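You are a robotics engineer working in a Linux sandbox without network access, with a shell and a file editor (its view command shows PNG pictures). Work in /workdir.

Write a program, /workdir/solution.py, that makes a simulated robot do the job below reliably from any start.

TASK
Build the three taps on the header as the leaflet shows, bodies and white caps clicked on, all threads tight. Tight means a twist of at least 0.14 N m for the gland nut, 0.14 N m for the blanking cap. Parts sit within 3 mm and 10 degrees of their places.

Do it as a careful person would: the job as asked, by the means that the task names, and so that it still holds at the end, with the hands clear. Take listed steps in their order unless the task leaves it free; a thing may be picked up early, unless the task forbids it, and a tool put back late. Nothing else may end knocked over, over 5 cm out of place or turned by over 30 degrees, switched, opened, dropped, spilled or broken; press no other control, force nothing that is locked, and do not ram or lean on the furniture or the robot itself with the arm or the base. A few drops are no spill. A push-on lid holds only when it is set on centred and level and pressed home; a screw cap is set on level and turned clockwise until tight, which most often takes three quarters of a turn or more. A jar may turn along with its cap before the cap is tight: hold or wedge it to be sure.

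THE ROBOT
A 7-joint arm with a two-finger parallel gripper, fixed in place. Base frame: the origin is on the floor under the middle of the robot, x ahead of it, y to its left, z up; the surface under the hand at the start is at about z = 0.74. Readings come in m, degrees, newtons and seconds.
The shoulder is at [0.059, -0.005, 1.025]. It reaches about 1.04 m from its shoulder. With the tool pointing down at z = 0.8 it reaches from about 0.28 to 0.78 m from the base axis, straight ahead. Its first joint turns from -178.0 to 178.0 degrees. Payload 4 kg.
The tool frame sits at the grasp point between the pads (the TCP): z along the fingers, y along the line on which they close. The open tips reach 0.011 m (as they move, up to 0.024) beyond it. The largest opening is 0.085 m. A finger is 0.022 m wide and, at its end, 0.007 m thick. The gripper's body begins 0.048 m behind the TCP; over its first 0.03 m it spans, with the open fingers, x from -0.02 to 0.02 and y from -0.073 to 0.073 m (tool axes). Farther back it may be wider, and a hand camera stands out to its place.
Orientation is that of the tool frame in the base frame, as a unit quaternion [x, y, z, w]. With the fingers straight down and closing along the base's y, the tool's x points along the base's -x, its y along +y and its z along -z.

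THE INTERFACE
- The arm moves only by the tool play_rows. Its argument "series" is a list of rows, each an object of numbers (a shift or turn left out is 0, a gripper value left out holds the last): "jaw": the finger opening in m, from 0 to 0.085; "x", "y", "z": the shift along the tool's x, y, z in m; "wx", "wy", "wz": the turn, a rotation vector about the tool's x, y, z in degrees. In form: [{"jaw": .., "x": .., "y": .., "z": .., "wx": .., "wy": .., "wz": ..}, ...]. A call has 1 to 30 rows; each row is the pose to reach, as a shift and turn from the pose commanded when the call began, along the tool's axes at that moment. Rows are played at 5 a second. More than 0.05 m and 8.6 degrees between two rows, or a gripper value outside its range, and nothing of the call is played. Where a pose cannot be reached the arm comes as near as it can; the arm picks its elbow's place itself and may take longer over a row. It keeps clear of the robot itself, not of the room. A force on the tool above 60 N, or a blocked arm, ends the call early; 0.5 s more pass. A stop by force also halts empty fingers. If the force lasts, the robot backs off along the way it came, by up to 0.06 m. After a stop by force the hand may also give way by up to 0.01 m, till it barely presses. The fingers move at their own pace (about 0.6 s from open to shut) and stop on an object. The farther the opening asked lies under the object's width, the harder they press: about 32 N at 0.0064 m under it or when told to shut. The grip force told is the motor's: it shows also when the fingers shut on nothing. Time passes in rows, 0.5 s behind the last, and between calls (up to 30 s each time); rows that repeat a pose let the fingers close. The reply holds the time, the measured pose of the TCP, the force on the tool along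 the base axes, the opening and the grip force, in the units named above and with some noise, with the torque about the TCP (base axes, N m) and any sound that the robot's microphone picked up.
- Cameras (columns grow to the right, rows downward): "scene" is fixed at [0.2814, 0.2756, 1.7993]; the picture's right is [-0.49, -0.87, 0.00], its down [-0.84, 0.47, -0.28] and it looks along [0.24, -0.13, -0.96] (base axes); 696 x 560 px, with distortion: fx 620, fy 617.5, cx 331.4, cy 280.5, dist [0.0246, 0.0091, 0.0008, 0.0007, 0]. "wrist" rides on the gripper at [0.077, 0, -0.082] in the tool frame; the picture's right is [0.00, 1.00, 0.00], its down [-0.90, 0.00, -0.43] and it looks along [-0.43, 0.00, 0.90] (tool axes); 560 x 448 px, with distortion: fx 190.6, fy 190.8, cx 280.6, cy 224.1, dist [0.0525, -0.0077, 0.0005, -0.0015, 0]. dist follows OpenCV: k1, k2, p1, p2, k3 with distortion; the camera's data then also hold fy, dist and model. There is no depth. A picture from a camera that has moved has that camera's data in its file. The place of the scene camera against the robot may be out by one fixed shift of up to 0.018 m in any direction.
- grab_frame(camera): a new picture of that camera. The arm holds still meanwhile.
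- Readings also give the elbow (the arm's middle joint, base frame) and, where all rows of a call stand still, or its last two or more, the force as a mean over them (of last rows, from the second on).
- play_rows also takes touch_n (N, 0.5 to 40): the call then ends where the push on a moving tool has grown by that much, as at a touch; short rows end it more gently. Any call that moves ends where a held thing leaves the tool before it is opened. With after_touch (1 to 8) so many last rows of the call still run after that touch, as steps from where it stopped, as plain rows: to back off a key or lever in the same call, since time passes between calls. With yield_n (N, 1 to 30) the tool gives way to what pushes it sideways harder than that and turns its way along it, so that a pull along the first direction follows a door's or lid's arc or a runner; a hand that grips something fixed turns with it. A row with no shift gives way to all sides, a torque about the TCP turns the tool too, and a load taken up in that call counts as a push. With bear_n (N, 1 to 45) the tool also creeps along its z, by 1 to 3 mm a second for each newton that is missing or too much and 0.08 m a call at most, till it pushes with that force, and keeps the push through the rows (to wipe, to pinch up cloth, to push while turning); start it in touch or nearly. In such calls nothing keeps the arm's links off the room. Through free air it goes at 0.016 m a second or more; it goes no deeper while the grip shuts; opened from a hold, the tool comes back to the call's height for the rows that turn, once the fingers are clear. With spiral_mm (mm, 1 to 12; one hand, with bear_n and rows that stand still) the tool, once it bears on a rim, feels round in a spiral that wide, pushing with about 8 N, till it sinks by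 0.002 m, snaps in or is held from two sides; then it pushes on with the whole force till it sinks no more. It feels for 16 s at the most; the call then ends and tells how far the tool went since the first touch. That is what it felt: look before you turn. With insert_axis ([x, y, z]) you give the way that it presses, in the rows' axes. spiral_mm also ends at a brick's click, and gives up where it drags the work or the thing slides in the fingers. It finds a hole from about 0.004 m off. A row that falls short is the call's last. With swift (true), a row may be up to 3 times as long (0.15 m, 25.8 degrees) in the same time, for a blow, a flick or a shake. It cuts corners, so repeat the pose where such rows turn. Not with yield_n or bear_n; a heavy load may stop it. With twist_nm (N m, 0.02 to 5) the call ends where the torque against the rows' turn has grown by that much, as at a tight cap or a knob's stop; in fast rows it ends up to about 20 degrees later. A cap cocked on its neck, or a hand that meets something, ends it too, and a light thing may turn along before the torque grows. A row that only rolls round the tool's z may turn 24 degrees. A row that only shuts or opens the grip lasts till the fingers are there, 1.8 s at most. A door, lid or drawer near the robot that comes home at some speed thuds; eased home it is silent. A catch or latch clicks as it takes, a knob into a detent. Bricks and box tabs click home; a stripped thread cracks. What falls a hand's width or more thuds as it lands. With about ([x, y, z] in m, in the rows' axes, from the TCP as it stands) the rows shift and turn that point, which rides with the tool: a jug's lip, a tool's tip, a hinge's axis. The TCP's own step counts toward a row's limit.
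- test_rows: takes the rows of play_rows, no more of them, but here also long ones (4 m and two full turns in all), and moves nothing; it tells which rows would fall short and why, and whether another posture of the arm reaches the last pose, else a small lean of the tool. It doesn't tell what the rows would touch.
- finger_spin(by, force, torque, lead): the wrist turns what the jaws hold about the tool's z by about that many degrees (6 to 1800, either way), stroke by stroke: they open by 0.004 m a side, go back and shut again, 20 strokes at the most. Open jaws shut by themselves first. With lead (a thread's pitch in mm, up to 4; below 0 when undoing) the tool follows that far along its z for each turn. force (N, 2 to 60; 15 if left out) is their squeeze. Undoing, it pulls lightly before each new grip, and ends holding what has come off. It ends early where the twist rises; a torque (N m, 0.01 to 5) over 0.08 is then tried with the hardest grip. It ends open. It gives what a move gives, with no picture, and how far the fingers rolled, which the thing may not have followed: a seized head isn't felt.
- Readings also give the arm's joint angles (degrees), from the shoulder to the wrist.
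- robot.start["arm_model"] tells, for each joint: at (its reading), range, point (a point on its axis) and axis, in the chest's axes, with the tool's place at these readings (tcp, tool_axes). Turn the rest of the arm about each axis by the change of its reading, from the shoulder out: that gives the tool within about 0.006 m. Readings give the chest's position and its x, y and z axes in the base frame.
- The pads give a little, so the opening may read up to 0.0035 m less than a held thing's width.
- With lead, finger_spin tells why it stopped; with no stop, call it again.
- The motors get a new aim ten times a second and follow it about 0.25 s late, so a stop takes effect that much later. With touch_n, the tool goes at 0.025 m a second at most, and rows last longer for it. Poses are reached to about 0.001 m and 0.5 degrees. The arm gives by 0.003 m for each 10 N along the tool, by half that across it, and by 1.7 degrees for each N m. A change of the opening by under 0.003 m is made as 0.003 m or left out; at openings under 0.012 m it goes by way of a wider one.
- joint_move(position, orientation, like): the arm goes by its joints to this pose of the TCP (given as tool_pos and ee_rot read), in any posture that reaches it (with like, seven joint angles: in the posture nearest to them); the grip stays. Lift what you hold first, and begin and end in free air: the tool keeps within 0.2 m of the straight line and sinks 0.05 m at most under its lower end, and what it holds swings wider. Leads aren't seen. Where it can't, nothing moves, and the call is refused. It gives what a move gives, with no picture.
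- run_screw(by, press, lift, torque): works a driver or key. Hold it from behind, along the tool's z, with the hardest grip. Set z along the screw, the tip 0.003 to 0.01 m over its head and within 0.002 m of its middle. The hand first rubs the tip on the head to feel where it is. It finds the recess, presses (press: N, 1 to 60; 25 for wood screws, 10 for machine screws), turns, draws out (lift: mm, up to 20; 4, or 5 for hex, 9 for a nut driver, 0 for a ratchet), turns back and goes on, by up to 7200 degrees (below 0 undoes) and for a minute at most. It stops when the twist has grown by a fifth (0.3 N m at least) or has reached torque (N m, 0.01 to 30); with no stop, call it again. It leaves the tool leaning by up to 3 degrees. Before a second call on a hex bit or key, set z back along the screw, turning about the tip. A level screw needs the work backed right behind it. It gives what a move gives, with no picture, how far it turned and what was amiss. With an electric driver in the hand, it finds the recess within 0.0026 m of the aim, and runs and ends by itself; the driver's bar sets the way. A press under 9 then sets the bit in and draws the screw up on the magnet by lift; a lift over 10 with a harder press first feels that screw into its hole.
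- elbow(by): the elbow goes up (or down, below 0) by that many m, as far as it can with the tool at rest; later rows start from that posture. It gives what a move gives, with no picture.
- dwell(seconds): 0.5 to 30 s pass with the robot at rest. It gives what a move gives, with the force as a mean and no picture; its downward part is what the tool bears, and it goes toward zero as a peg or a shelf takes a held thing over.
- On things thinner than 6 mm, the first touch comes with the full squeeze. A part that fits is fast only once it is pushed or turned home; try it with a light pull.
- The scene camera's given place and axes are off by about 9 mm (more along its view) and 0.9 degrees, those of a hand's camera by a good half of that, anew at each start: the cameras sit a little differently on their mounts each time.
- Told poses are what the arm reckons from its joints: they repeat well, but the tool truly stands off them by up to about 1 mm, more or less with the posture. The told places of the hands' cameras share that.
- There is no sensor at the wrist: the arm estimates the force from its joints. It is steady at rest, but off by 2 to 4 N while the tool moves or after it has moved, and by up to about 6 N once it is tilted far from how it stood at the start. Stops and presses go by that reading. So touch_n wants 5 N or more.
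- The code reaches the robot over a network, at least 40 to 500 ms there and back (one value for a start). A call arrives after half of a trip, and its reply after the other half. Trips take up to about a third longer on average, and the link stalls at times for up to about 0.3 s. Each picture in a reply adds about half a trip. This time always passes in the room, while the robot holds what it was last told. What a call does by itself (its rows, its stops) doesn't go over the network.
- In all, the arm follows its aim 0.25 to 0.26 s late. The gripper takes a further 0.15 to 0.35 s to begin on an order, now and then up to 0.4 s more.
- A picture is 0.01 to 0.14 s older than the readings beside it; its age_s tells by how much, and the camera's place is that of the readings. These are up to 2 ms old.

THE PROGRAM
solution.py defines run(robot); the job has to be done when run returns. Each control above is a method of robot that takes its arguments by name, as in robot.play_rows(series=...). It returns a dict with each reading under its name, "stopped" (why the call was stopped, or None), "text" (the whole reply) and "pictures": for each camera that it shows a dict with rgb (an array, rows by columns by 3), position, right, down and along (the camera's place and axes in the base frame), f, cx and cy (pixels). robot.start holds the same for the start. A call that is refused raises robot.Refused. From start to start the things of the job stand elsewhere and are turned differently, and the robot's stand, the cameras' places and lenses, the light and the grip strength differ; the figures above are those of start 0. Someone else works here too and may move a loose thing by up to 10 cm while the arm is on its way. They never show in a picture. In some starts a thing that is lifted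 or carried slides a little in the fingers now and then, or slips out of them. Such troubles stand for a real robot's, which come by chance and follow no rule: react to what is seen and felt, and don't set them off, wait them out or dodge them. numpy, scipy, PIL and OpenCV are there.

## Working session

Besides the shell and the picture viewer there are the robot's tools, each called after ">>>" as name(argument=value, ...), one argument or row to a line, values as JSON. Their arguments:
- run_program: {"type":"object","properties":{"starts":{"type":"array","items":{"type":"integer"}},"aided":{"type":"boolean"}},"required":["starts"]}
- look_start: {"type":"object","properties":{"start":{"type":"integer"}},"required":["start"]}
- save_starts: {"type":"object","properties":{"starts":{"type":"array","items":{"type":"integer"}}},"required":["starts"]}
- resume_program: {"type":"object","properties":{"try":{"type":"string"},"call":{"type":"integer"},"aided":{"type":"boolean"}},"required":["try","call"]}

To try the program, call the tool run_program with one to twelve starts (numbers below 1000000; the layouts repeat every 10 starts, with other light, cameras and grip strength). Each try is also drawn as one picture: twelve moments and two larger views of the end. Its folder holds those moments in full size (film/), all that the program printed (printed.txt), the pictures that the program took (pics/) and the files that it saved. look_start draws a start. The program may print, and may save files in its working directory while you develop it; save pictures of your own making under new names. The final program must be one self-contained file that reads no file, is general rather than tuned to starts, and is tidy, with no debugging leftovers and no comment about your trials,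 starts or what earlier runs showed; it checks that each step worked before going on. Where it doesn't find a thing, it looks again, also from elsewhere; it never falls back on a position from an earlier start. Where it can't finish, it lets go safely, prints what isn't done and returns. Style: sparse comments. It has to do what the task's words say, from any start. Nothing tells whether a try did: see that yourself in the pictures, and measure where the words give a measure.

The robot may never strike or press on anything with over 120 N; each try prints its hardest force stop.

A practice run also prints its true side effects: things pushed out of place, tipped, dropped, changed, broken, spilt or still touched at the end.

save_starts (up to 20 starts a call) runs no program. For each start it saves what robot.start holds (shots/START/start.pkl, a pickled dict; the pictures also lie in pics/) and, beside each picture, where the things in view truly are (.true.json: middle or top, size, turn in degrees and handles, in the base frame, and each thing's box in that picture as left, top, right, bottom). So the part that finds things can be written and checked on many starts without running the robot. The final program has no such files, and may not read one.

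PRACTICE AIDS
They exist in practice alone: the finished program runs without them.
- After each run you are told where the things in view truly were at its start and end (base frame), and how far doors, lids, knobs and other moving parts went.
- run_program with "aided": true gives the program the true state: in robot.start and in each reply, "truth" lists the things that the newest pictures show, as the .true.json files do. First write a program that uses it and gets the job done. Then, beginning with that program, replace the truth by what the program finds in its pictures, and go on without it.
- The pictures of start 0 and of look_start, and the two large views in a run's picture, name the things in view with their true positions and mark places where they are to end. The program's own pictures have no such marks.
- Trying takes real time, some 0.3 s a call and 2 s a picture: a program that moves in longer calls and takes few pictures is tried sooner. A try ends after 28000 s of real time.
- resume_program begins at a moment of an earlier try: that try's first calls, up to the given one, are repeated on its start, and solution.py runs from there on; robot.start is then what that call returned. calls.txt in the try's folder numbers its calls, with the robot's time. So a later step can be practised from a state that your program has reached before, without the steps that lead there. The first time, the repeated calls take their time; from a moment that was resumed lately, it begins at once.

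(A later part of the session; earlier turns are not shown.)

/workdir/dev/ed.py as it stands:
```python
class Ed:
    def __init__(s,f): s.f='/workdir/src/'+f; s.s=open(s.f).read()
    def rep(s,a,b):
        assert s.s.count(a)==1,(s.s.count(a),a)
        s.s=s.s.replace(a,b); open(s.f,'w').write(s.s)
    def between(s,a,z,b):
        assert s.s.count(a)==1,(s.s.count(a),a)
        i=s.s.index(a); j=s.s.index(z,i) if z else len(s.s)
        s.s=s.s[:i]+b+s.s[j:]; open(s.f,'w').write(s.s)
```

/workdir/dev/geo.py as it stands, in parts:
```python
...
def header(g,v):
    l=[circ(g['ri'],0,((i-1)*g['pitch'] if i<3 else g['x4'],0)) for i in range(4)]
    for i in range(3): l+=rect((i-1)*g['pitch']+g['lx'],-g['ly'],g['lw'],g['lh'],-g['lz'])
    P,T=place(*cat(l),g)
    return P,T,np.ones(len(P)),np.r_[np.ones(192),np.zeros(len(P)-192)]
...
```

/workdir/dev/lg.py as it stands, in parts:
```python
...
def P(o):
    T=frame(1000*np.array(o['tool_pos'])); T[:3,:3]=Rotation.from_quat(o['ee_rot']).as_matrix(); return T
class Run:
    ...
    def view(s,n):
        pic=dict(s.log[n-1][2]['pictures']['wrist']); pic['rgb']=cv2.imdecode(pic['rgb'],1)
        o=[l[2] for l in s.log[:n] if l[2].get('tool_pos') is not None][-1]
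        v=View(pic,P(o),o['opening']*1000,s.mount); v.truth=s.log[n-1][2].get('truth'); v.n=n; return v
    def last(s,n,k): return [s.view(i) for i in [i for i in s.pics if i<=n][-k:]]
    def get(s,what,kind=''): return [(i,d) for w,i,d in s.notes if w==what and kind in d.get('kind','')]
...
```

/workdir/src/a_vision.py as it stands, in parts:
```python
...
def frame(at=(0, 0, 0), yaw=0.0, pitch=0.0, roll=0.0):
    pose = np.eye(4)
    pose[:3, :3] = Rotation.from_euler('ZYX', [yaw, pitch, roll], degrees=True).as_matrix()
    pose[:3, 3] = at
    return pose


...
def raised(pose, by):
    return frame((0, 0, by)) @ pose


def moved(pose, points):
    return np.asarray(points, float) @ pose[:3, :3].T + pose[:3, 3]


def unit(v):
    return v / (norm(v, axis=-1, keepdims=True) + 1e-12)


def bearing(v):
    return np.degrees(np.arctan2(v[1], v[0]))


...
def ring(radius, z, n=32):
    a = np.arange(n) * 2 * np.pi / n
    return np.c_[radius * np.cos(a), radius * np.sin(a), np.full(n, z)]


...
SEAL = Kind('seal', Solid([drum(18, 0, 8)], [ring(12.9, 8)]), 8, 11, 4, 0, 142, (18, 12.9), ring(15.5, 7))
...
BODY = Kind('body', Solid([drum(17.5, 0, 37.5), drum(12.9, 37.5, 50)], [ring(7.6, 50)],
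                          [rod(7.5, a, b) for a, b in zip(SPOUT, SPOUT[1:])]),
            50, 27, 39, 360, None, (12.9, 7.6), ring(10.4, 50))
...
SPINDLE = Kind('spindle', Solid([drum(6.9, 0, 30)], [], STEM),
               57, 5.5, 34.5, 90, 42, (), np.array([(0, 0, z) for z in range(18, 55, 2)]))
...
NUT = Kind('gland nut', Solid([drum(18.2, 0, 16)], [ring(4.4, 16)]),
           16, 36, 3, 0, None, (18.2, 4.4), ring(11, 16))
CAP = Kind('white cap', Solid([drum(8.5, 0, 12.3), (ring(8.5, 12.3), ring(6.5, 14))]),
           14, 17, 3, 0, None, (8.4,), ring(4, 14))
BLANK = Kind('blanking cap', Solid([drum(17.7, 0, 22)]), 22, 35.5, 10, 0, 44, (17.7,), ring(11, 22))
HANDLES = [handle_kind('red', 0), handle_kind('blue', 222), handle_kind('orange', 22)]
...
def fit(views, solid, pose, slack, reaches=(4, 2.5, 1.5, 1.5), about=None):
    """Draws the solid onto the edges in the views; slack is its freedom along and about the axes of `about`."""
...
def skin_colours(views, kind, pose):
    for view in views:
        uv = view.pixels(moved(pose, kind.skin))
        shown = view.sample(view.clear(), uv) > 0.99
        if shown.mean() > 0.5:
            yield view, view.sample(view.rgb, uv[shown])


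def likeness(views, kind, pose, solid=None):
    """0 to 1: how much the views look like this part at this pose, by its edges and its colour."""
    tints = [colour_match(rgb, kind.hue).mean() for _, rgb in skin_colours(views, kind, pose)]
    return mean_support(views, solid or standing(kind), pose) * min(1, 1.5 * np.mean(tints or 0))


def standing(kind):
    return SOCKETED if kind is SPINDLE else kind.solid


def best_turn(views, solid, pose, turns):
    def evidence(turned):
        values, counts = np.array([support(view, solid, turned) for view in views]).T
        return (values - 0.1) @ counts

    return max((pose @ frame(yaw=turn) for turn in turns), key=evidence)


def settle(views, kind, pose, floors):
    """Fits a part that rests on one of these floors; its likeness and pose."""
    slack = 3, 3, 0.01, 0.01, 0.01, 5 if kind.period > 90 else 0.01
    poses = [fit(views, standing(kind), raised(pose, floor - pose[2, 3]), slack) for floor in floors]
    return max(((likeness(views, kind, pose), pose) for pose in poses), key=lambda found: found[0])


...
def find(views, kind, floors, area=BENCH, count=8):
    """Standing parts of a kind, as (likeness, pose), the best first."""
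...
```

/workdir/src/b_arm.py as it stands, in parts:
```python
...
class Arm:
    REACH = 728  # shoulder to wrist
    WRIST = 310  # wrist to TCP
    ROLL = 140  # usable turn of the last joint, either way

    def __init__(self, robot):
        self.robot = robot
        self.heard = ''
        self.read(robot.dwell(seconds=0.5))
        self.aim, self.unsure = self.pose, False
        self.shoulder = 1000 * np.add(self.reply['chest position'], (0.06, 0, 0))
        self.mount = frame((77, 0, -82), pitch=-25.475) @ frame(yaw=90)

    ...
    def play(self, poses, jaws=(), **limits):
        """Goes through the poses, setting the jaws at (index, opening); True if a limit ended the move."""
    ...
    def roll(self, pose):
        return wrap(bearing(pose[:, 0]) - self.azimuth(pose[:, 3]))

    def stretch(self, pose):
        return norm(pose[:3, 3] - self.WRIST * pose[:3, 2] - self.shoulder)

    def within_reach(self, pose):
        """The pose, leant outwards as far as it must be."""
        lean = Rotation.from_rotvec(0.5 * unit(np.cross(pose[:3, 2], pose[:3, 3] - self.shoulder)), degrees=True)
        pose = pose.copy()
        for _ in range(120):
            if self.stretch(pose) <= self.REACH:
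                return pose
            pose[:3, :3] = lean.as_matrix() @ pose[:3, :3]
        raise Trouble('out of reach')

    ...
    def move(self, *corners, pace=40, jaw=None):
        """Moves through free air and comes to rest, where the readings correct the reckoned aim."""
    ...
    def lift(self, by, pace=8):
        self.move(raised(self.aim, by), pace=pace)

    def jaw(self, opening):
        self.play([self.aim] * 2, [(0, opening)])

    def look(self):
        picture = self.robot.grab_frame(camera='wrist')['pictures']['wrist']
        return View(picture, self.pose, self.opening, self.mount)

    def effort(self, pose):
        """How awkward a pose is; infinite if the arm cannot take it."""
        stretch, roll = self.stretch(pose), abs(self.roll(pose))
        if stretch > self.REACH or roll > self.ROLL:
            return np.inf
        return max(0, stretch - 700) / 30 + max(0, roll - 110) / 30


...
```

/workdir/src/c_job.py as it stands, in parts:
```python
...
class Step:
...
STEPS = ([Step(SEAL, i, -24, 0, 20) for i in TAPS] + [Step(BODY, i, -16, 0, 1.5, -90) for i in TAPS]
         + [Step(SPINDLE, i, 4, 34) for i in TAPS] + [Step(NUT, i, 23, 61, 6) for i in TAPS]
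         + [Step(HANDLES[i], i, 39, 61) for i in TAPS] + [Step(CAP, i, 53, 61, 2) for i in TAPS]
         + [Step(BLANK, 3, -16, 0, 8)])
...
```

```bash
cd /workdir/dev; for s in 30 32 34 35 36 37 38 39; do grep -v '^$' ../runs/015_start$s/printed.txt | awk '/step ====/{b=($3=="body")} b && /hover|inspect/{print}' | sed -E 's/psi.*dG//; s/mid \[[^]]*\]//; s/TRUE\[[^]]*\]//g' | cut -c1-110 | awk '/hover/{printf "\n"} {printf "%s |", $0}' | sed -E 's/ +/ /g; s/inspect #[0-9]+//g' ; done; echo; python hv.py
```

```text
 hover #115 [ 0.2 -0.1 -0. -0. 0.1 -0.3] [0.67, 0.67, 0.66, 0.31] y-11.0 t0 |  0.53 gap 1.2 turn 0.5 y-11.0 t0 |  0.50 gap 0.0 turn -0.1 y-11.0 t0 |
 hover #138 [ 0. -0.2 -0.1 -0.1 0.3 -0.9] [0.61, 0.63, 0.62, 0.26] y-11.0 t1 |  0.54 gap 1.0 turn -0.6 y-12.0 t0 |  0.54 gap 0.3 turn -0.5 y-12.0 t0 |
 hover #161 [-0. -0.4 -0.1 -0.1 0. -0.2] [0.5, 0.51, 0.25, 0.23] |  0.60 gap 1.5 turn 0.3 |  0.58 gap 0.7 turn 0.4 |
 hover #105 [-0.4 -0.2 0.2 -0.2 0.2 -0.2] [0.53, 0.54, 0.24, 0.23] y-90.0 t0 |  0.63 gap 0.8 turn 0.5 y-90.0 t0 |  0.63 gap 0.3 turn 0.2 y-90.0 t0 |
 hover #128 [-0.4 0. 0.1 -0.1 0.3 0.2] [0.54, 0.55, 0.23, 0.21] y-90.0 t1 |  0.59 gap 1.6 turn -0.1 y-90.0 t0 |  0.58 gap -0.4 turn -0.2 y-90.0 t0 |
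 hover #151 [-0.5 0. 0. -0. 0.4 0. ] [0.58, 0.59, 0.27, 0.23] |  0.55 gap 0.9 turn -0.0 |  0.57 gap -0.1 turn -0.3 |
 hover #104 [ 0.1 -0.3 -0.2 -0.1 0. -0.1] [0.56, 0.58, 0.58, 0.3] y-90.0 t1 |  0.63 gap 1.8 turn -0.4 y-90.0 t0 |  0.62 gap 0.3 turn -0.2 y-90.0 t0 |
 hover #127 [-0.2 -0.2 0.2 -0.1 0.2 0.6] [0.53, 0.54, 0.14, 0.21] y-90.0 t0 |  0.59 gap 1.3 turn -0.3 y-90.0 t0 |  0.59 gap -0.3 turn 0.5 y-90.0 t0 |
 hover #150 [ 0.1 -0.1 -0.1 -0. -0.1 0.3] [0.56, 0.57, 0.38, 0.32] y-91.0 t0 |  0.59 gap 1.5 turn -0.9 y-91.0 t0 |  0.61 gap -0.7 turn -0.8 y-91.0 t0 |
 hover #104 [-0.4 -0.1 0. -0.1 0.6 -0.1] [0.58, 0.6, 0.22, 0.23] y-90.0 t0 |  0.61 gap 2.0 turn -0.0 y-90.0 t0 |  0.62 gap 0.4 turn 0.2 y-90.0 t0 |
 hover #127 [-0.4 -0.2 0.2 -0.1 0.2 0.3] [0.5, 0.51, 0.19, 0.16] |  0.57 gap 1.7 turn 0.1 |  0.57 gap 0.8 turn 0.0 |
 hover #150 [-0.1 -0.1 -0. 0. 0.1 0.4] [0.52, 0.53, 0.3, 0.32] y-90.0 t0 |  0.60 gap 1.4 turn -0.6 y-91.0 t0 |  0.61 gap 0.4 turn -0.4 y-91.0 t0 |
 hover #109 [-0.1 0.2 -0.3 0. -0.1 1.4] [0.5, 0.5, 0.34, 0.32] |  0.52 gap 0.6 turn -1.2 |  0.52 gap -0.4 turn -1.4 |
 hover #132 [-0.6 0.1 -0.2 0. -0.1 0. ] [0.46, 0.47, 0.31, 0.29] y-5.0 t0 |  0.50 gap 0.6 turn -5.7 y-10.0 t0 |  0.53 gap 0.9 turn 0.8 y-4.0 t0 |  0.54 gap -0.6 turn 0.4 y-4.0 t0 |
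 hover #162 [-0.2 -0.4 -0.1 -0.1 0. 0. ] [0.48, 0.49, 0.28, 0.21] y-4.0 t1 |  0.59 gap 0.8 turn 0.9 y-4.0 t0 |  0.59 gap 0.2 turn 0.4 y-4.0 t0 |
 hover #124 [ 0.1 -0.1 -0. -0. 0.7 -0.3] [0.6, 0.59, 0.57, 0.28] y-3.0 t0 |  0.51 gap 1.0 turn -0.1 y-3.0 t0 |  0.50 gap 0.1 turn -0.2 y-3.0 t0 |
 hover #148 [-0.2 0.3 -0. 0.2 -0.3 -0.4] [0.45, 0.48, 0.35, 0.35] y-4.0 t1 |  0.56 gap 1.2 turn 1.3 y-2.0 t0 |  0.54 gap 0.7 turn 1.1 y-2.0 t0 |
 hover #172 [-0.2 0. -0.1 0. 0.3 -2.8] [0.51, 0.51, 0.17, 0.16] |  0.58 gap 2.1 turn -0.6 |  0.60 gap 0.7 turn -0.4 |
 hover #106 [ 0. 0. -0. -0.1 0.1 0.4] [0.62, 0.64, 0.62, 0.6] y-90.0 t0 |  0.61 gap 2.1 turn -0.4 y-91.0 t0 |  0.58 gap 0.5 turn -0.2 y-91.0 t0 |
 hover #129 [ 0.1 -0.4 0.1 -0.2 0.1 -0.5] [0.53, 0.49, 0.48, 0.22] y-90.0 t1 |  0.56 gap 1.1 turn 0.7 y-89.0 t0 |  0.54 gap 0.1 turn 0.9 y-89.0 t0 |
 hover #152 [-0.7 0. 0. -0. 0.5 0.8] [0.55, 0.56, 0.5, 0.25] y-90.0 t0 |  0.55 gap 1.0 turn -0.6 y-91.0 t0 |  0.57 gap 0.1 turn -0.6 y-91.0 t0 |
 hover #104 [ 0.2 -0.5 0.2 -0.3 0.3 -0.3] [0.53, 0.59, 0.51, 0.25] y-90.0 t1 |  0.58 gap 1.3 turn 0.8 y-90.0 t0 |  0.61 gap 0.2 turn 0.9 y-90.0 t0 |
 hover #128 [-0.2 0.4 -0.1 0.2 0.5 0.8] [0.55, 0.55, 0.54, 0.2] y-90.0 t1 |  0.60 gap 1.3 turn 0.6 y-90.0 t0 |  0.60 gap 0.2 turn 0.5 y-90.0 t0 |
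 hover #152 [ 0.2 -0.2 0.1 -0.2 0.2 0.3] [0.55, 0.57, 0.52, 0.23] |  0.57 gap 0.9 turn -0.4 |  0.58 gap -0.3 turn -0.1 |
seal 35 
  mean [-0.01 -0.1  -0.4   0.23  0.55 -0.16  0.27  0.45 16.66] 
  std  [ 0.36  0.39  0.56  0.13  0.04  0.53  0.57  0.56 49.82] 
  min  [-0.79 -0.79 -1.72 -0.02  0.43 -1.51 -0.99 -0.36  0.  ] 
  max  [  0.89   0.81   0.58   0.5    0.63   0.77   1.45   1.89 180.  ]
body 24 
  mean [-0.02 -0.18  0.12 -0.08  0.53 -0.18 -0.11 -0.19  0.44] 
  std  [0.27 0.48 0.36 0.23 0.05 0.68 0.34 0.43 0.5 ] 
  min  [-0.42 -1.32 -0.64 -0.59  0.44 -1.54 -0.81 -0.76  0.  ] 
  max  [0.4  0.91 0.77 0.41 0.66 1.09 0.66 1.01 1.  ]
spindle 24 
  mean [ 0.14 -0.28  0.31  0.    0.5   0.09 -0.17 -0.5   0.04] 
  std  [0.39 0.77 0.33 0.18 0.11 0.66 0.4  1.26 0.2 ] 
  min  [-0.94 -1.34 -0.72 -0.26  0.17 -1.71 -0.82 -2.61  0.  ] 
  max  [0.94 1.32 0.91 0.69 0.73 1.22 0.76 2.6  1.  ]
gland nut 24 
  mean [ 0.05 -0.13 -0.19 -0.02  0.5  -0.14 -0.12  0.08  0.24] 
  std  [0.31 0.48 0.36 0.13 0.08 0.47 0.41 0.49 0.42] 
  min  [-0.49 -0.9  -0.78 -0.26  0.33 -1.01 -0.77 -0.93  0.  ] 
  max  [0.77 1.25 0.96 0.28 0.62 1.11 0.7  1.   1.  ]
handle 24 
  mean [ 0.1  -0.48 -0.08 -0.06  0.52 -0.22 -0.21 -0.22  0.17] 
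  std  [0.26 0.47 0.37 0.14 0.08 0.8  0.34 0.82 0.37] 
  min  [-0.58 -1.17 -0.88 -0.32  0.37 -1.63 -0.77 -1.49  0.  ] 
  max  [0.58 0.7  0.45 0.24 0.66 1.87 0.69 1.63 1.  ]
white cap 16 
  mean [ 0.09 -0.31 -0.05 -0.05  0.38 -0.12 -0.24  0.16  0.  ] 
  std  [0.25 0.48 0.29 0.14 0.17 0.55 0.47 0.73 0.  ] 
  min  [-0.48 -1.18 -0.51 -0.28  0.01 -0.96 -1.12 -1.14  0.  ] 
  max  [0.6  0.51 0.79 0.18 0.61 0.72 0.48 1.64 0.  ]
blanking cap 2 
  mean [ 0.13 -0.64 -0.23 -0.05  0.63   nan   nan   nan   nan] 
  std  [0.09 0.14 0.33 0.03 0.05  nan  nan  nan  nan] 
  min  [ 0.04 -0.78 -0.56 -0.08  0.58   nan   nan   nan   nan] 
  max  [ 0.22 -0.5   0.1  -0.02  0.68   nan   nan   nan   nan]/workdir/dev/hv.py:26: RuntimeWarning: Mean of empty slice
  for k,d in D.items(): print(k,len(d),'\n  mean',np.nanmean(d,0),'\n  std ',np.nanstd(d,0),'\n  min ',np.nanmin(d,0),'\n  max ',np.nanmax(d,0))
numpy/lib/_nanfunctions_impl.py:2015: RuntimeWarning: Degrees of freedom <= 0 for slice.
  var = nanvar(a, axis=axis, dtype=dtype, out=out, ddof=ddof,
/workdir/dev/hv.py:26: RuntimeWarning: All-NaN axis encountered
  for k,d in D.items(): print(k,len(d),'\n  mean',np.nanmean(d,0),'\n  std ',np.nanstd(d,0),'\n  min ',np.nanmin(d,0),'\n  max ',np.nanmax(d,0))
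```

```bash
cd /workdir/dev; for s in 30 32 34 35 36 37 38 39; do grep -v '^$' ../runs/015_start$s/printed.txt | awk -v s=$s '/step ====/{if($3=="gland"||$3=="blanking")printf "\n%s %s: ", s, $3} /^  stroke/{match($0,/Mz=[^ ]*/); printf "%s ", ($NF=="stiff=True"?"S":"-")} /^  tighten/{match($0,/Mz=[^ ]*/); printf "%s ", substr($0,RSTART+3,RLENGTH-3)} /^  slack/{match($0,/Mz=[^ ]*/); printf "[%s] ", substr($0,RSTART+3,RLENGTH-3)}'; done; echo; python - <<'E'
from lg import *
r=Run(15,30)
for i in (269,270,274,275): print(r.log[i][2]['text'],'\n')
E
```

```text
30 gland: - - - - S 0.51 0.36 0.3 0.38 0.8 [0.06] 
30 gland: - - - - S 0.41 0.85 [0.31] 
30 gland: - - - - S 0.43 0.34 0.42 0.38 0.4 0.28 0.41 0.91 [0.19] 
30 blanking: - - - - - - - - - - - - - S 0.23 0.55 [0.0] 
32 gland: - - - - S 0.18 0.25 0.2 0.42 0.66 [0.01] 
32 gland: - - S 0.14 0.13 [0.11] S 0.06 0.02 [0.01] S 0.11 0.21 -0.12 0.18 0.19 0.04 0.05 0.05 [0.03] S 0.28 0.45 0.46 0.53 [0.05] 
32 gland: - - - - S 0.17 0.17 [-0.01] S 0.38 0.39 0.49 0.33 0.39 0.42 0.28 0.07 [-0.17] 
34 gland: - - - - S 0.47 0.51 [-0.02] 
34 gland: - - - - S 0.22 0.16 0.12 0.61 [-0.06] 
34 gland: - - - - S 0.35 0.34 0.28 0.15 0.1 -0.14 0.11 0.65 [-0.13] 
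34 blanking: - - - S 0.07 -0.08 [-0.05] - - - - - - - - - S 0.43 0.36 0.25 0.15 0.13 0.12 0.15 0.35 [-0.09] 
35 gland: - - - - S 0.38 0.34 0.72 [0.01] 
35 gland: - - - - S 0.54 0.56 [0.02] 
35 gland: - - - - S 0.42 0.34 0.7 [0.14] 
36 gland: - S 0.04 0.04 [0.0] - - - S 0.22 0.18 0.35 0.2 0.18 0.12 0.09 0.0 [-0.03] 
36 gland: - S 0.07 -0.02 [-0.03] - - S 0.4 0.37 0.23 0.25 0.21 0.14 0.06 0.3 [0.14] S 0.45 0.35 0.43 0.41 0.45 0.19 0.2 0.13 [-0.06] 
36 gland: - - - - S 0.14 0.28 0.18 0.16 0.19 0.08 0.22 0.65 [-0.09] 
37 gland: - - - - S 0.35 0.71 [0.1] 
37 gland: - - - - S 0.83 0.58 [0.0] 
37 gland: - - - - S 0.71 0.7 [0.08] 
38 gland: - - - - S 0.92 0.77 [-0.15] 
38 gland: - - - - S 0.14 0.45 0.99 [-0.02] 
38 gland: - - - - S 0.1 0.07 [-0.16] S 0.02 0.05 [-0.08] S 0.01 0.08 [-0.13] S -0.17 0.04 [-0.15] S -0.08 0.0 [-0.17] S 0.7 0.95 [-0.05] 
39 gland: - - - - S 0.18 0.17 [-0.07] S 0.55 0.47 0.46 0.31 0.36 0.35 0.19 0.23 [0.05] 
39 gland: - - - - S 0.1 0.15 [-0.04] S 0.54 0.41 0.4 0.34 0.27 0.22 0.04 0.09 [-0.08] 
39 gland: - - - - S 0.14 0.18 [-0.05] S 0.48 0.37 0.38 0.29 0.21 0.19 0.16 0.05 [-0.14] 
clock: 517.2
tool_pos: [0.4257, 0.1773, 0.8599]
ee_rot: [0.981, 0.195, 0.0, 0.001]
contact_force: [-0.6, -1.1, -0.1]
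moment: [0.15, 0.12, -0.14]
opening: 0.0369
grasp_force: 29.9
joint angles: [-17.5, 52.3, -74.7, 108.2, 56.0, 67.2, -55.9]
elbow: [0.3709, -0.109, 1.287]
joints allow a turn about the tool's z of: [240.0, -250.0]
chest position: [0.0, -0.0001, 1.0247]
chest axes: [[1.0, 0.0, 0.0], [0.0, 1.0, 0.0], [0.0, 0.0, 1.0]]
stopped in row 16: the torque grew by the amount asked; the commanded pose is now the measured one 

clock: 518.7
tool_pos: [0.4257, 0.1773, 0.8599]
ee_rot: [0.984, 0.177, 0.0, 0.001]
contact_force: [-0.1, 0.2, 0.0]
moment: [-0.06, 0.12, 0.51]
opening: 0.0369
grasp_force: 29.7
joint angles: [-17.4, 51.9, -74.2, 108.3, 55.6, 66.7, -57.6]
elbow: [0.369, -0.107, 1.2891]
joints allow a turn about the tool's z of: [230.0, -250.0]
chest position: [0.0, -0.0001, 1.0247]
chest axes: [[1.0, 0.0, 0.0], [0.0, 1.0, 0.0], [0.0, 0.0, 1.0]] 

clock: 525.2
tool_pos: [0.4256, 0.1774, 0.8599]
ee_rot: [0.997, 0.081, 0.0, -0.001]
contact_force: [-1.2, 0.6, -1.1]
moment: [-0.23, -0.11, 0.8]
opening: 0.0352
grasp_force: 32.2
joint angles: [-17.0, 50.4, -72.3, 108.3, 54.1, 64.9, -67.4]
elbow: [0.3631, -0.1028, 1.2981]
joints allow a turn about the tool's z of: [220.0, -260.0]
chest position: [0.0, -0.0001, 1.0247]
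chest axes: [[1.0, 0.0, 0.0], [0.0, 1.0, 0.0], [0.0, 0.0, 1.0]] 

clock: 526.7
tool_pos: [0.4256, 0.1774, 0.8599]
ee_rot: [0.998, 0.067, 0.0, -0.001]
contact_force: [-1.5, 0.6, -1.5]
mean force: [-1.42, 0.66, -1.36]
moment: [-0.1, -0.12, 0.06]
opening: 0.0456
grasp_force: 0.0
joint angles: [-16.9, 50.2, -72.0, 108.3, 53.8, 64.7, -68.7]
elbow: [0.3629, -0.102, 1.2992]
joints allow a turn about the tool's z of: [220.0, -260.0]
chest position: [0.0, -0.0001, 1.0247]
chest axes: [[1.0, 0.0, 0.0], [0.0, 1.0, 0.0], [0.0, 0.0, 1.0]] 
```

```bash
cd /workdir/dev; for d in ../runs/015_* ../runs/012_*; do echo -n "$d "; grep -o 'gf=[0-9.]*' $d/printed.txt | cut -c4- | sort -n | tail -1; done; cat x1.py | head -40; grep -n 'slack' ../runs/015_start38/printed.txt | head -3 | cut -c1-100
```

```text
../runs/015_start30 33.2
../runs/015_start31 27.7
../runs/015_start32 23.1
../runs/015_start33 33.9
../runs/015_start34 28.8
../runs/015_start35 30.6
../runs/015_start36 26.4
../runs/015_start37 26.1
../runs/015_start38 43.4
../runs/015_start39 30.5
../runs/012_start20 29.1
../runs/012_start21 21.1
../runs/012_start22 23.6
../runs/012_start23 31.4
../runs/012_start24 18.6
../runs/012_start25 27.2
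../runs/012_start26 32.5
../runs/012_start27 16.2
../runs/012_start28 30.4
../runs/012_start29 17.7

def _run(robot):
    arm = Arm(robot)
    arm.move(hand((525, 372.3, 800), -70), jaw=46)
    arm.move(hand((525, 372.3, 744 + 1 + tip(35)), -70), pace=5)
    arm.lift(40); arm.look()
    c = min([1000*np.array(t['centre'][:2]) for t in LAST['truth'] if 'seal' in t['name']], key=lambda c: norm(c-(525,372)))
    arm.move(hand((*c, 800), -70), jaw=46)
    arm.move(hand((*c, 744 + 1 + tip(35)), -70), pace=5)
    arm.look()
    for w in (35, 34, 33, 32, 30, 26, 15):
        arm.jaw(w); arm.jaw(w)
        print(w, brief(arm))
        arm.lift(10); arm.look(); print(true_near(np.array([*c]), 'seal')); arm.lift(-10)
        arm.jaw(46)
109:  slack t=489 #274 p=[589.4 228.  860. ] psi=17 F=[ 1.4  1.5 -0.3] Mz=-0.15 op=45.1 gf=0.1 
127:  slack t=598 #313 p=[589.7 152.2 859.6] psi=9 F=[1.3 0.5 0.3] Mz=-0.02 op=45.5 gf=0.0 
144:  slack t=706 #351 p=[589.4  75.8 860. ] psi=8 F=[ 0.6  1.1 -0.1] Mz=-0.16 op=45.5 gf=0.1 
```

```bash
cd /workdir/dev; cat > x2.py <<'E'

def _run(robot):
    arm = Arm(robot)
    start = arm.aim
    for w in (33, 31.5, 27):
        arm.jaw(w); arm.jaw(w)
        M = []
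        for i in range(24):
            arm.play([arm.aim @ frame(yaw=t) for t in (1, 2, 2)])
            M.append(arm.reply['moment'][2])
        print(w, arm.reply['grasp_force'], M, arm.heard)
        arm.jaw(45); print('slack', arm.reply['moment'][2])
        arm.move(start)
    arm.lift(60); arm.look()
E
../src/build ../dev/x2.py
```

```text
(no output)
```

>>> resume_program(
  try="015_start38",
  call=274,
  aided=true,
)

```text
start 38: the program ran to its end; ended at 594 s after 87 calls; force stops 0; side effects: none; picture: runs/018_start38/film.png
truly, at the start (base frame, m): tap header middle [0.575, 0.12, 0.775], turned -90.0 degrees; outlet seal middle [0.515, 0.488, 0.748], turned -87.0 degrees; tap spindle middle [0.52, -0.08, 0.772], turned -90.0 degrees; red wing handle middle [0.725, -0.134, 0.751], turned -82.0 degrees; outlet seal middle [0.518, 0.408, 0.748], turned -87.0 degrees; tap spindle middle [0.52, -0.16, 0.772], turned -90.0 degrees; blue wing handle middle [0.685, 0.051, 0.747], turned -74.0 degrees; outlet seal middle [0.522, 0.329, 0.748], turned -87.0 degrees; tap spindle middle [0.52, -0.24, 0.772], turned -90.0 degrees; orange wing handle middle [0.788, -0.102, 0.751], turned 73.0 degrees; tap body middle [0.601, 0.51, 0.77], turned 58.0 degrees; gland nut middle [0.605, -0.137, 0.752], turned 63.0 degrees; handle cap middle [0.728, 0.041, 0.747], turned -48.0 degrees; tap body middle [0.745, 0.498, 0.769], turned 62.0 degrees; gland nut middle [0.683, -0.211, 0.752], turned -179.0 degrees; handle cap middle [0.791, 0.047, 0.747], turned 25.0 degrees
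truly, at the end (base frame, m): tap header middle [0.575, 0.12, 0.775], turned -90.0 degrees; outlet seal middle [0.59, 0.152, 0.79], turned -142.0 degrees; tap spindle middle [0.59, 0.228, 0.843], turned -90.0 degrees; red wing handle middle [0.725, -0.134, 0.751], turned -82.0 degrees; outlet seal middle [0.59, 0.228, 0.79], turned -145.0 degrees; tap spindle middle [0.59, 0.152, 0.843], turned -90.0 degrees; blue wing handle middle [0.685, 0.051, 0.747], turned -74.0 degrees; outlet seal middle [0.589, 0.076, 0.79], turned -110.0 degrees; tap spindle middle [0.59, 0.076, 0.843], turned -90.0 degrees; orange wing handle middle [0.788, -0.102, 0.751], turned 73.0 degrees; tap body middle [0.569, 0.152, 0.819], turned -89.0 degrees; gland nut middle [0.605, -0.137, 0.752], turned 63.0 degrees; handle cap middle [0.728, 0.041, 0.747], turned -48.0 degrees; tap body middle [0.569, 0.228, 0.819], turned -91.0 degrees; gland nut middle [0.683, -0.211, 0.752], turned -179.0 degrees; handle cap middle [0.791, 0.047, 0.747], turned 25.0 degrees
```

```bash
cd /workdir/dev; grep -v '^$' ../runs/018_start38/printed.txt
```

```text
33 15.9 [0.1, 0.17, 0.12, 0.15, 0.11, 0.14, 0.14, 0.14, 0.16, 0.09, 0.13, 0.03, 0.04, 0.01, 0.21, 0.24, 0.28, 0.2, 0.27, 0.24, 0.21, 0.19, 0.17, 0.08] 
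slack -0.15
31.5 23.7 [0.3, 0.41, 0.35, 0.39, 0.35, 0.31, 0.23, 0.26, 0.2, 0.15, -0.06, -0.06, -0.05, 0.02, 0.32, 0.46, 0.39, 0.34, 0.38, 0.3, 0.29, 0.26, 0.24, 0.2] 
slack -0.15
27 42.8 [0.58, 0.51, 0.46, 0.5, 0.41, 0.39, 0.39, 0.21, 0.28, 0.27, 0.16, 0.07, 0.02, 0.28, 0.56, 0.89, 0.82, 0.79, 0.73, 0.68, 0.64, 0.53, 0.47, 0.45] 
slack -0.2
```

```bash
cd /workdir/dev; cat > t2.py <<'E'
from lg import *
import collections
D=collections.defaultdict(list)
for n,s in [(15,s) for s in range(30,40)]+[(12,s) for s in range(20,30)]:
    r=Run(n,s); V=[r.view(i) for i in r.pics[:6]]
    T={(t['name'],tuple(t['centre'])):t for v in V for t in v.truth or []}
    fl=r.header[2,3]-70+np.array([0,4])
    for kind in [BODY,SEAL,BLANK,*HANDLES,SPINDLE,NUT,CAP]:
        for sc,p in find(V,kind,fl):
            if sc<0.12: continue
            c=moved(p,(21*(kind is BODY),0,kind.height/2))
            t=min(T.values(),key=lambda t:norm(np.array(t['centre'])[:2]*1000-c[:2])); d=norm(np.array(t['centre'])[:2]*1000-c[:2])
            ok=d<9 and t['name'].split()[-1]==kind.name.split()[-1] and ('blank' in t['name'])==('blank' in kind.name)
            loc=moved(inv(r.header),c)
            b=np.mean([rgb.mean()/np.percentile(v.rgb.mean(2),90) for v,rgb in skin_colours(V,kind,p)])
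            D[kind.name,ok].append((round(sc,2),round(float(b),2),s,t['name'] if d<30 else 'hdr' if abs(loc[1])<25 and -120<loc[0]<180 else '-',round(d)))
for (k,ok),L in sorted(D.items()):
    L.sort(reverse=not ok)
    print(k,ok,len(L),' '.join(f'{a:.2f}/{b:.2f}/s{s}/{n}/{d}' for a,b,s,n,d in L[:9]))
for ok in (True,False):
    L=sorted([l for l in D['white cap',ok] if ok or (l[3]=='-' and l[0]>.2)],key=lambda l:l[1],reverse=not ok); print(ok,L[:14])
E
time python t2.py
```

```text
Traceback (most recent call last):
  File "/workdir/dev/t2.py", line 5, in <module>
    r=Run(n,s); V=[r.view(i) for i in r.pics[:6]]
  File "/workdir/dev/lg.py", line 12, in __init__
    s.log,s.notes=pickle.load(open(glob.glob(s.dir+'/**/log.pkl',recursive=True)[0],'rb'))
    ^^^^^^^^^^^^^
ValueError: too many values to unpack (expected 2)

real	2m54.835s
user	2m54.773s
sys	0m1.901s
```

```bash
cd /workdir/dev; cat > t3.py <<'E'
from lg import *
import collections
D=collections.defaultdict(list)
def insp(views,step,header):
    kind=step.kind; home=header@step.place
    poses=[raised(home,gap) for gap in np.arange(-1,step.entry-step.seat+2,0.5)]
    pose=max(poses,key=lambda pose: likeness(views,kind,pose,kind.solid))
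    if kind.period>90: pose=best_turn(views,kind.solid,pose,np.arange(0,kind.period,2)-kind.period/2)
    pose=fit(views,kind.solid,pose,(0.1,0.1,2,0.01,0.01,3 if kind.period>90 else 0.01),(1.5,1.5))
    return likeness(views,kind,pose,kind.solid),pose[2,3]-home[2,3]
for s in range(30,40):
    r=Run(15,s); last={}
    for i,d in r.get('inspect'): last[d['done']]=(i,d)
    for k,(i,d) in last.items():
        V=r.last(i,1)
        D[STEPS[k].kind.name.split()[-1]+' present'].append(insp(V,STEPS[k],d['header']))
        if k+3<18: D[STEPS[k+3].kind.name.split()[-1]+' absent'].append(insp(V,STEPS[k+3],d['header']))
        if k<3: D['blank absent'].append(insp(V,Step(BLANK,k,-16,0,6),d['header']))
        if k<2: D['seal absent'].append(insp(V,STEPS[k+1],d['header']))
for k,L in sorted(D.items()): print(k,' '.join(f'{a:.2f}@{b:.0f}' for a,b in sorted(L,reverse='absent' in k)[:10]))
E
time python t3.py
```

```text
blank absent 0.00@3 0.00@10 0.00@1 0.00@11 0.00@-0 0.00@-0 0.00@-0 0.00@-1 0.00@-1 0.00@-1
body absent 0.20@-2 0.19@-1 0.18@-1 0.17@-1 0.17@-1 0.16@-1 0.16@3 0.15@-1 0.15@-1 0.14@13
body present 0.50@0 0.50@0 0.52@-0 0.54@0 0.54@1 0.54@0 0.54@-1 0.57@0 0.57@-0 0.57@1
cap absent 0.13@11 0.10@10 0.10@10 0.08@11 0.08@11 0.05@9 0.04@10 0.04@10 0.04@11 0.03@9
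cap present 0.44@1 0.49@1 0.49@1 0.51@2 0.52@1 0.52@0 0.53@1 0.55@1 0.56@0 0.56@1
handle absent 0.00@23 0.00@16 0.00@1 0.00@1 0.00@-0 0.00@1 0.00@23 0.00@20 0.00@10 0.00@9
handle present 0.46@0 0.52@1 0.53@-1 0.53@0 0.53@0 0.53@0 0.54@0 0.54@0 0.55@0 0.57@0
nut absent 0.21@-2 0.18@1 0.17@1 0.17@3 0.16@0 0.16@1 0.16@4 0.16@2 0.16@-3 0.16@-3
nut present 0.52@0 0.52@0 0.52@0 0.56@-0 0.56@1 0.56@1 0.56@1 0.56@0 0.56@1 0.56@1
seal absent 0.00@-3 0.00@4 0.00@-1 0.00@-3 0.00@-3 0.00@-3 0.00@-3 0.00@-4 0.00@-4 0.00@-4
seal present 0.08@14 0.19@14 0.27@-1 0.34@0 0.34@1 0.34@-1 0.36@0 0.37@1 0.39@1 0.39@0
spindle absent 0.00@1 0.00@-0 0.00@-1 0.00@-1 0.00@-1 0.00@-1 0.00@-1 0.00@-1 0.00@-1 0.00@-1
spindle present 0.21@-1 0.21@2 0.22@-1 0.24@-1 0.24@-2 0.25@2 0.26@-2 0.28@1 0.28@2 0.29@-1
real	0m28.530s
user	0m28.309s
sys	0m0.178s
```

```bash
cd /workdir/dev; sed -i 's/+\[(12,s) for s in range(20,30)\]//' t2.py; time python t2.py
```

```text
blanking cap False 11 0.81/0.82/s30/-/88 0.78/0.96/s34/-/119 0.78/0.90/s36/-/119 0.78/0.82/s39/-/91 0.78/0.80/s35/-/131 0.77/0.72/s38/-/97 0.75/1.00/s32/-/77 0.75/0.96/s31/-/89 0.74/0.83/s33/-/82
blue handle False 7 0.21/1.01/s35/-/54 0.19/1.03/s39/-/54 0.17/1.09/s32/-/58 0.16/1.10/s34/-/54 0.15/0.87/s33/-/56 0.13/1.06/s31/-/60 0.13/0.92/s38/-/50
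blue handle True 10 0.45/0.86/s34/blue wing handle/0 0.46/0.71/s30/blue wing handle/1 0.50/0.57/s36/blue wing handle/2 0.52/0.59/s39/blue wing handle/1 0.54/0.50/s33/blue wing handle/1 0.54/0.60/s37/blue wing handle/0 0.54/0.62/s32/blue wing handle/1 0.54/0.63/s35/blue wing handle/1 0.55/0.55/s38/blue wing handle/0
body False 14 0.68/1.17/s33/-/85 0.66/1.36/s36/-/119 0.66/1.24/s39/-/155 0.64/1.47/s37/-/79 0.64/1.23/s35/-/100 0.63/1.37/s32/-/118 0.25/0.69/s33/tap header/27 0.23/0.82/s36/tap header/29 0.20/0.93/s36/hdr/106
body True 24 0.62/1.41/s36/tap body/1 0.63/1.36/s34/tap body/0 0.64/1.07/s38/tap body/1 0.64/1.43/s35/tap body/0 0.66/1.29/s36/tap body/1 0.67/1.29/s31/tap body/0 0.67/1.40/s30/tap body/1 0.67/1.54/s32/tap body/1 0.68/1.17/s37/tap body/0
gland nut False 53 0.78/0.73/s33/-/60 0.77/0.81/s36/-/65 0.75/0.82/s31/-/57 0.74/0.96/s35/-/60 0.70/0.82/s39/-/88 0.69/0.94/s32/-/78 0.60/0.89/s30/-/80 0.54/0.90/s37/-/90 0.37/0.48/s30/outlet seal/0
gland nut True 22 0.58/0.87/s39/gland nut/1 0.58/0.94/s34/gland nut/0 0.59/0.91/s34/gland nut/0 0.68/0.81/s32/gland nut/1 0.71/0.88/s30/gland nut/1 0.71/0.90/s32/gland nut/1 0.71/0.90/s37/gland nut/1 0.73/0.69/s33/gland nut/1 0.73/0.85/s30/gland nut/0
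orange handle False 9 0.21/1.36/s34/-/62 0.21/1.12/s38/-/63 0.20/1.28/s35/-/62 0.20/1.14/s36/-/62 0.19/1.35/s32/-/63 0.19/1.35/s31/-/63 0.19/1.19/s39/-/63 0.13/0.93/s33/-/64 0.12/0.49/s33/-/113
orange handle True 10 0.48/0.90/s39/orange wing handle/0 0.50/0.79/s36/orange wing handle/2 0.50/0.82/s34/orange wing handle/0 0.51/0.67/s33/orange wing handle/1 0.52/0.76/s37/orange wing handle/0 0.53/0.85/s31/orange wing handle/0 0.54/0.79/s30/orange wing handle/0 0.56/0.66/s38/orange wing handle/1 0.56/0.77/s35/orange wing handle/1
red handle False 5 0.15/1.03/s39/-/110 0.14/0.98/s37/-/114 0.13/1.05/s32/-/97 0.12/1.09/s34/-/99 0.12/0.49/s39/-/74
red handle True 10 0.53/0.51/s38/red wing handle/1 0.53/0.54/s36/red wing handle/1 0.54/0.55/s34/red wing handle/0 0.55/0.47/s33/red wing handle/1 0.55/0.51/s39/red wing handle/0 0.55/0.57/s37/red wing handle/0 0.55/0.59/s31/red wing handle/1 0.56/0.56/s30/red wing handle/0 0.58/0.50/s35/red wing handle/1
seal False 2 0.17/0.17/s35/-/510 0.14/0.17/s33/-/432
seal True 30 0.71/0.55/s36/outlet seal/1 0.71/0.58/s36/outlet seal/1 0.72/0.63/s39/outlet seal/1 0.72/0.65/s37/outlet seal/0 0.73/0.48/s38/outlet seal/1 0.73/0.61/s37/outlet seal/0 0.74/0.46/s38/outlet seal/0 0.74/0.53/s33/outlet seal/1 0.74/0.55/s36/outlet seal/1
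spindle False 4 0.19/0.75/s37/-/116 0.17/0.88/s36/-/108 0.16/0.80/s39/-/91 0.15/0.21/s33/tap spindle/12
spindle True 29 0.29/0.43/s36/tap spindle/1 0.32/0.40/s36/tap spindle/2 0.33/0.42/s30/tap spindle/1 0.34/0.45/s30/tap spindle/1 0.34/0.46/s37/tap spindle/0 0.34/0.47/s36/tap spindle/2 0.35/0.31/s32/tap spindle/0 0.35/0.37/s34/tap spindle/0 0.35/0.38/s32/tap spindle/1
white cap False 59 0.80/1.23/s36/-/94 0.79/1.33/s34/-/62 0.78/1.06/s33/-/57 0.74/1.29/s37/-/64 0.73/1.29/s39/-/43 0.72/1.49/s30/-/59 0.72/1.40/s35/-/75 0.60/0.32/s30/-/172 0.53/1.39/s32/-/44
white cap True 21 0.59/1.40/s32/handle cap/1 0.61/1.28/s36/handle cap/1 0.64/1.26/s35/handle cap/1 0.65/1.30/s30/handle cap/0 0.70/1.11/s38/handle cap/1 0.71/1.07/s33/handle cap/1 0.71/1.14/s33/handle cap/1 0.71/1.14/s38/handle cap/0 0.71/1.32/s32/handle cap/1
True [(np.float64(0.71), 1.07, 33, 'handle cap', 1), (np.float64(0.7), 1.11, 38, 'handle cap', 1), (np.float64(0.71), 1.14, 33, 'handle cap', 1), (np.float64(0.71), 1.14, 38, 'handle cap', 0), (np.float64(0.78), 1.2, 35, 'handle cap', 1), (np.float64(0.78), 1.22, 38, 'handle cap', 1), (np.float64(0.79), 1.22, 31, 'handle cap', 0), (np.float64(0.74), 1.25, 39, 'handle cap', 1), (np.float64(0.78), 1.25, 34, 'handle cap', 0), (np.float64(0.64), 1.26, 35, 'handle cap', 1), (np.float64(0.74), 1.27, 39, 'handle cap', 1), (np.float64(0.61), 1.28, 36, 'handle cap', 1), (np.float64(0.72), 1.28, 31, 'handle cap', 0), (np.float64(0.65), 1.3, 30, 'handle cap', 0)]
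False [(np.float64(0.72), 1.49, 30, '-', 59), (np.float64(0.72), 1.4, 35, '-', 75), (np.float64(0.53), 1.39, 32, '-', 44), (np.float64(0.51), 1.37, 31, '-', 72), (np.float64(0.79), 1.33, 34, '-', 62), (np.float64(0.74), 1.29, 37, '-', 64), (np.float64(0.73), 1.29, 39, '-', 43), (np.float64(0.8), 1.23, 36, '-', 94), (np.float64(0.78), 1.06, 33, '-', 57), (np.float64(0.31), 0.93, 32, '-', 31), (np.float64(0.25), 0.66, 33, '-', 124), (np.float64(0.26), 0.64, 37, '-', 78), (np.float64(0.31), 0.62, 38, '-', 32), (np.float64(0.31), 0.61, 30, '-', 153)]
real	3m8.019s
user	3m6.232s
sys	0m2.071s
```

```bash
cd /workdir/dev; cp -r ../src ../src_015; cat > /tmp/e.py <<'E'
from ed import Ed
a=Ed('a_vision.py')
a.rep("""    poses = [fit(views, standing(kind), raised(pose, floor - pose[2, 3]), slack) for floor in floors]
""","""    shifts = [np.zeros(3), *ring(3, 0, 6)] if kind is SPINDLE else [np.zeros(3)]
    poses = [fit(views, standing(kind), frame(shift) @ raised(pose, floor - pose[2, 3]), slack)
             for floor in floors for shift in shifts]
""")
a.rep("""def standing(kind):""","""def whiteness(views, kind, pose):
    shades = [rgb.mean() / np.percentile(view.rgb, 90) for view, rgb in skin_colours(views, kind, pose)]
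    return min(1, np.mean(shades or 0) / 0.9) ** 2


def standing(kind):""")
b=Ed('b_arm.py')
b.rep("""    REACH = 728  # shoulder to wrist
""","""    UPPER, FORE = 421, 314
    FOLDED, REACH = 275, 728  # shoulder to wrist
""")
b.rep("""    ROLL = 140  # usable turn of the last joint, either way
""","""    BEND, ROLL = 112, 140  # usable turn of the last two joints, either way
""")
b.rep("""    def stretch(self, pose):
        return norm(pose[:3, 3] - self.WRIST * pose[:3, 2] - self.shoulder)
""","""    def wrist(self, pose):
        return pose[:3, 3] - self.WRIST * pose[:3, 2] - self.shoulder

    def bend(self, pose):
        wrist = self.wrist(pose)
        cosine = (wrist @ wrist + self.FORE ** 2 - self.UPPER ** 2) / (2 * self.FORE * norm(wrist))
        dip = np.degrees(np.arccos(cosine.clip(-1, 1)) - np.arcsin(unit(wrist)[2]))
        return np.degrees(np.arccos(frame(yaw=bearing(wrist), pitch=dip)[:3, 0] @ pose[:3, 2]))
""")
b.rep("if self.stretch(pose) <= self.REACH:","if norm(self.wrist(pose)) <= self.REACH:")
b.rep("""        stretch, roll = self.stretch(pose), abs(self.roll(pose))
        if stretch > self.REACH or roll > self.ROLL:""","""        stretch, roll = norm(self.wrist(pose)), abs(self.roll(pose))
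        if not self.FOLDED < stretch < self.REACH or roll > self.ROLL or self.bend(pose) > self.BEND:""")
E
python /tmp/e.py 2>&1 || PYTHONPATH=$PYTHONPATH:. python /tmp/e.py; cat > t4.py <<'E'
from lg import *
a=Arm.__new__(Arm); 
for s in (30,34,37):
    r=Run(15,s); a.shoulder=1000*np.add(r.log[0][2]['chest position'],(0.06,0,0))
    d=np.array([(a.bend(P(o)),o['joint angles'][5],o['joint angles'][3],norm(a.wrist(P(o)))) for n,k,o in r.log[3:] if o.get('joint angles') and o.get('tool_pos')])
    e=abs(d[:,1])-d[:,0]; print(s,e.mean(),e.min(),e.max(),d[d[:,1].argmax()],d[d[:,2].argmax()])
E
python t4.py
```

```text
Traceback (most recent call last):
  File "/tmp/e.py", line 1, in <module>
    from ed import Ed
ModuleNotFoundError: No module named 'ed'
30 14.001339338552988 -5.164382574186604 47.834322371677175 [ 72.3 101.4  61.  630.7] [  6.2  -6.8 136.7 289.8]
34 9.010817981582964 -5.222401271702964 36.23290997859015 [ 98.1 101.1  45.8 677.2] [  4.   -4.2 132.6 311.5]
37 10.244756930834226 -4.526343118526498 54.70955934053536 [113.5 114.1  17.9 726.9] [  4.6  59.3 144.8 235.9]
```

```bash
cd /workdir/dev; cat ../runs/015_*/printed.txt | grep '^  hover' | sed -E 's/.*dH \[([^]]*)\] ([0-9.-]+) .*/\2 \1/' | sort -n | awk '{d=sqrt($2*$2+$3*$3); if(d>1.2||NR<8||$4>0.5||$4<-0.5)print $0,d}' | head -30;  cat ../runs/015_*/printed.txt | grep '^  header' | sed -E 's/.* d //' | sort -k2 -t']' -n | head -5; cat ../runs/015_*/printed.txt | grep '^  header' | sed -E 's/.* d \[([^]]*)\].*/\1/' | awk '{d=sqrt($1*$1+$2*$2); if(d>0.45)print}'; grep -h -B3 'missed the spindle' ../runs/015_*/printed.txt | cut -c1-170;  cat ../runs/015_*/printed.txt | awk '/step ====/{k=$3} /^  click/&&k!="seal"{match($0,/F=[^]]*/); printf "%s %s %s; ", substr(k,1,1), substr($0,RSTART+RLENGTH-4,4), ($0~/snap/?"y":"N")}'
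```

```text
0.34  0.1 -0.2 -0.2 0.223607
0.36 -0.   0.4 -0.3 0.4
0.37  0.3 -0.  -0.1 0.3
0.39  0.8 -0.1 -0.2 0.806226
0.39 -0.1  0.3 -0.  0.316228
0.39 -0.2  0.3  0.  0.360555
0.39 0.2 0.5 0.  0.538516
0.64 0.  0.9 0.6 0.9
[ 0.2  0.  -0.1] 0.49
[-0.2  0.3  0.1] 0.49
[ 0.1 -0.  -0.1] 0.50
[ 0.1 -0.  -0.1] 0.50
[-0.4 -0.2  0. ] 0.50
 0.1 -0.5 -0.3
-0.1 -0.5 -0. 
 0.2  0.5 -0.1
-0.1 -0.5  0.2
  plan cost 0.1 psi -90 lean 0 w 5.5 crowd 0.0
  pick #285 0.20 [ 520.6 -490.5  741.5    0.    -0.    -0. ] TRUE[ 520. -490.  772.] y-90.0 t0
  gripped t=497 #291 p=[ 520.4 -490.6  798.5] psi=-50 F=[ 0.6  0.3 -0.8] Mz=0.12 op=8.0 gf=30.6 
spindle on the RINSE outlet: the fingers missed the spindle
--
  plan cost 0.1 psi -90 lean 0 w 5.5 crowd 0.0
  pick #192 0.23 [ 519.6 -159.3  736.3   -0.    -0.     0. ] TRUE[ 520. -160.  772.] y-90.0 t0
  gripped t=317 #195 p=[ 520.1 -159.7  795.5] psi=-90 F=[-0.9  1.8  0.8] Mz=-0.26 op=14.1 gf=43.4 
spindle on the COLD outlet: the fingers missed the spindle
--
  plan cost 0.1 psi -90 lean -0 w 5.5 crowd 0.0
  pick #209 0.25 [ 520.4 -391.1  739.4    0.     0.    -0. ] TRUE[ 520. -390.  772.] y-90.0 t0
  gripped t=407 #215 p=[ 520.8 -391.5  799.1] psi=-50 F=[0.8 0.7 0.8] Mz=-0.11 op=8.1 gf=29.9 
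spindle on the RINSE outlet: the fingers missed the spindle
--
  plan cost 0.1 psi -0 lean 0 w 5.5 crowd 0.0
  pick #223 0.30 [ 519.  -390.4  737.2   -0.    -0.    -0. ] TRUE[ 520. -390.  772.] y-89.0 t0
  gripped t=424 #226 p=[ 519.2 -390.7  796. ] psi=0 F=[-1.2 -0.7  1.2] Mz=-0.04 op=14.0 gf=29.4 
spindle on the RINSE outlet: the fingers missed the spindle
--
  plan cost 0.2 psi -90 lean 0 w 5.5 crowd 0.0
  pick #234 0.21 [ 519.3 -389.2  734.4   -0.    -0.     0. ] TRUE[ 520. -390.  772.] y-89.0 t0
  gripped t=442 #237 p=[ 519.  -389.3  793.9] psi=-90 F=[ 0.  -0.2 -0.2] Mz=-0.03 op=14.0 gf=30.0 
spindle on the RINSE outlet: the fingers missed the spindle
--
  plan cost 0.2 psi -0 lean 0 w 5.5 crowd 0.0
  pick #245 0.32 [ 519.2 -390.4  738.3   -0.    -0.     0. ] TRUE[ 520. -390.  772.] y-89.0 t0
  gripped t=466 #251 p=[ 520.1 -390.6  798.5] psi=-40 F=[0.2 0.2 3.8] Mz=-0.11 op=8.1 gf=30.1 
spindle on the RINSE outlet: the fingers missed the spindle
b  2.  y; b  0.5 y; b   1. y; w  1.8 y; w  2.3 y; w  3.  y; b  3.3 y; b  1.1 y; b  4.4 y; w  3.  y; w  3.4 y; b  2.  y; b  2.1 y; b  1.4 y; w  4.2 y; w  3.5 y; b  1.2 y; b -0.8 y; b -1.3 y; w -0.3 y; w  0.7 y; b  2.  y; b  2.8 y; b  3.8 y; w  3.3 y; w  1.8 y; b  2.8 y; b  2.4 y; b  3.5 y; b  2.7 y; b  1.3 y; b  1.7 y; w  3.8 y; b  2.7 y; b  1.1 y; b  3.5 y; 
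```

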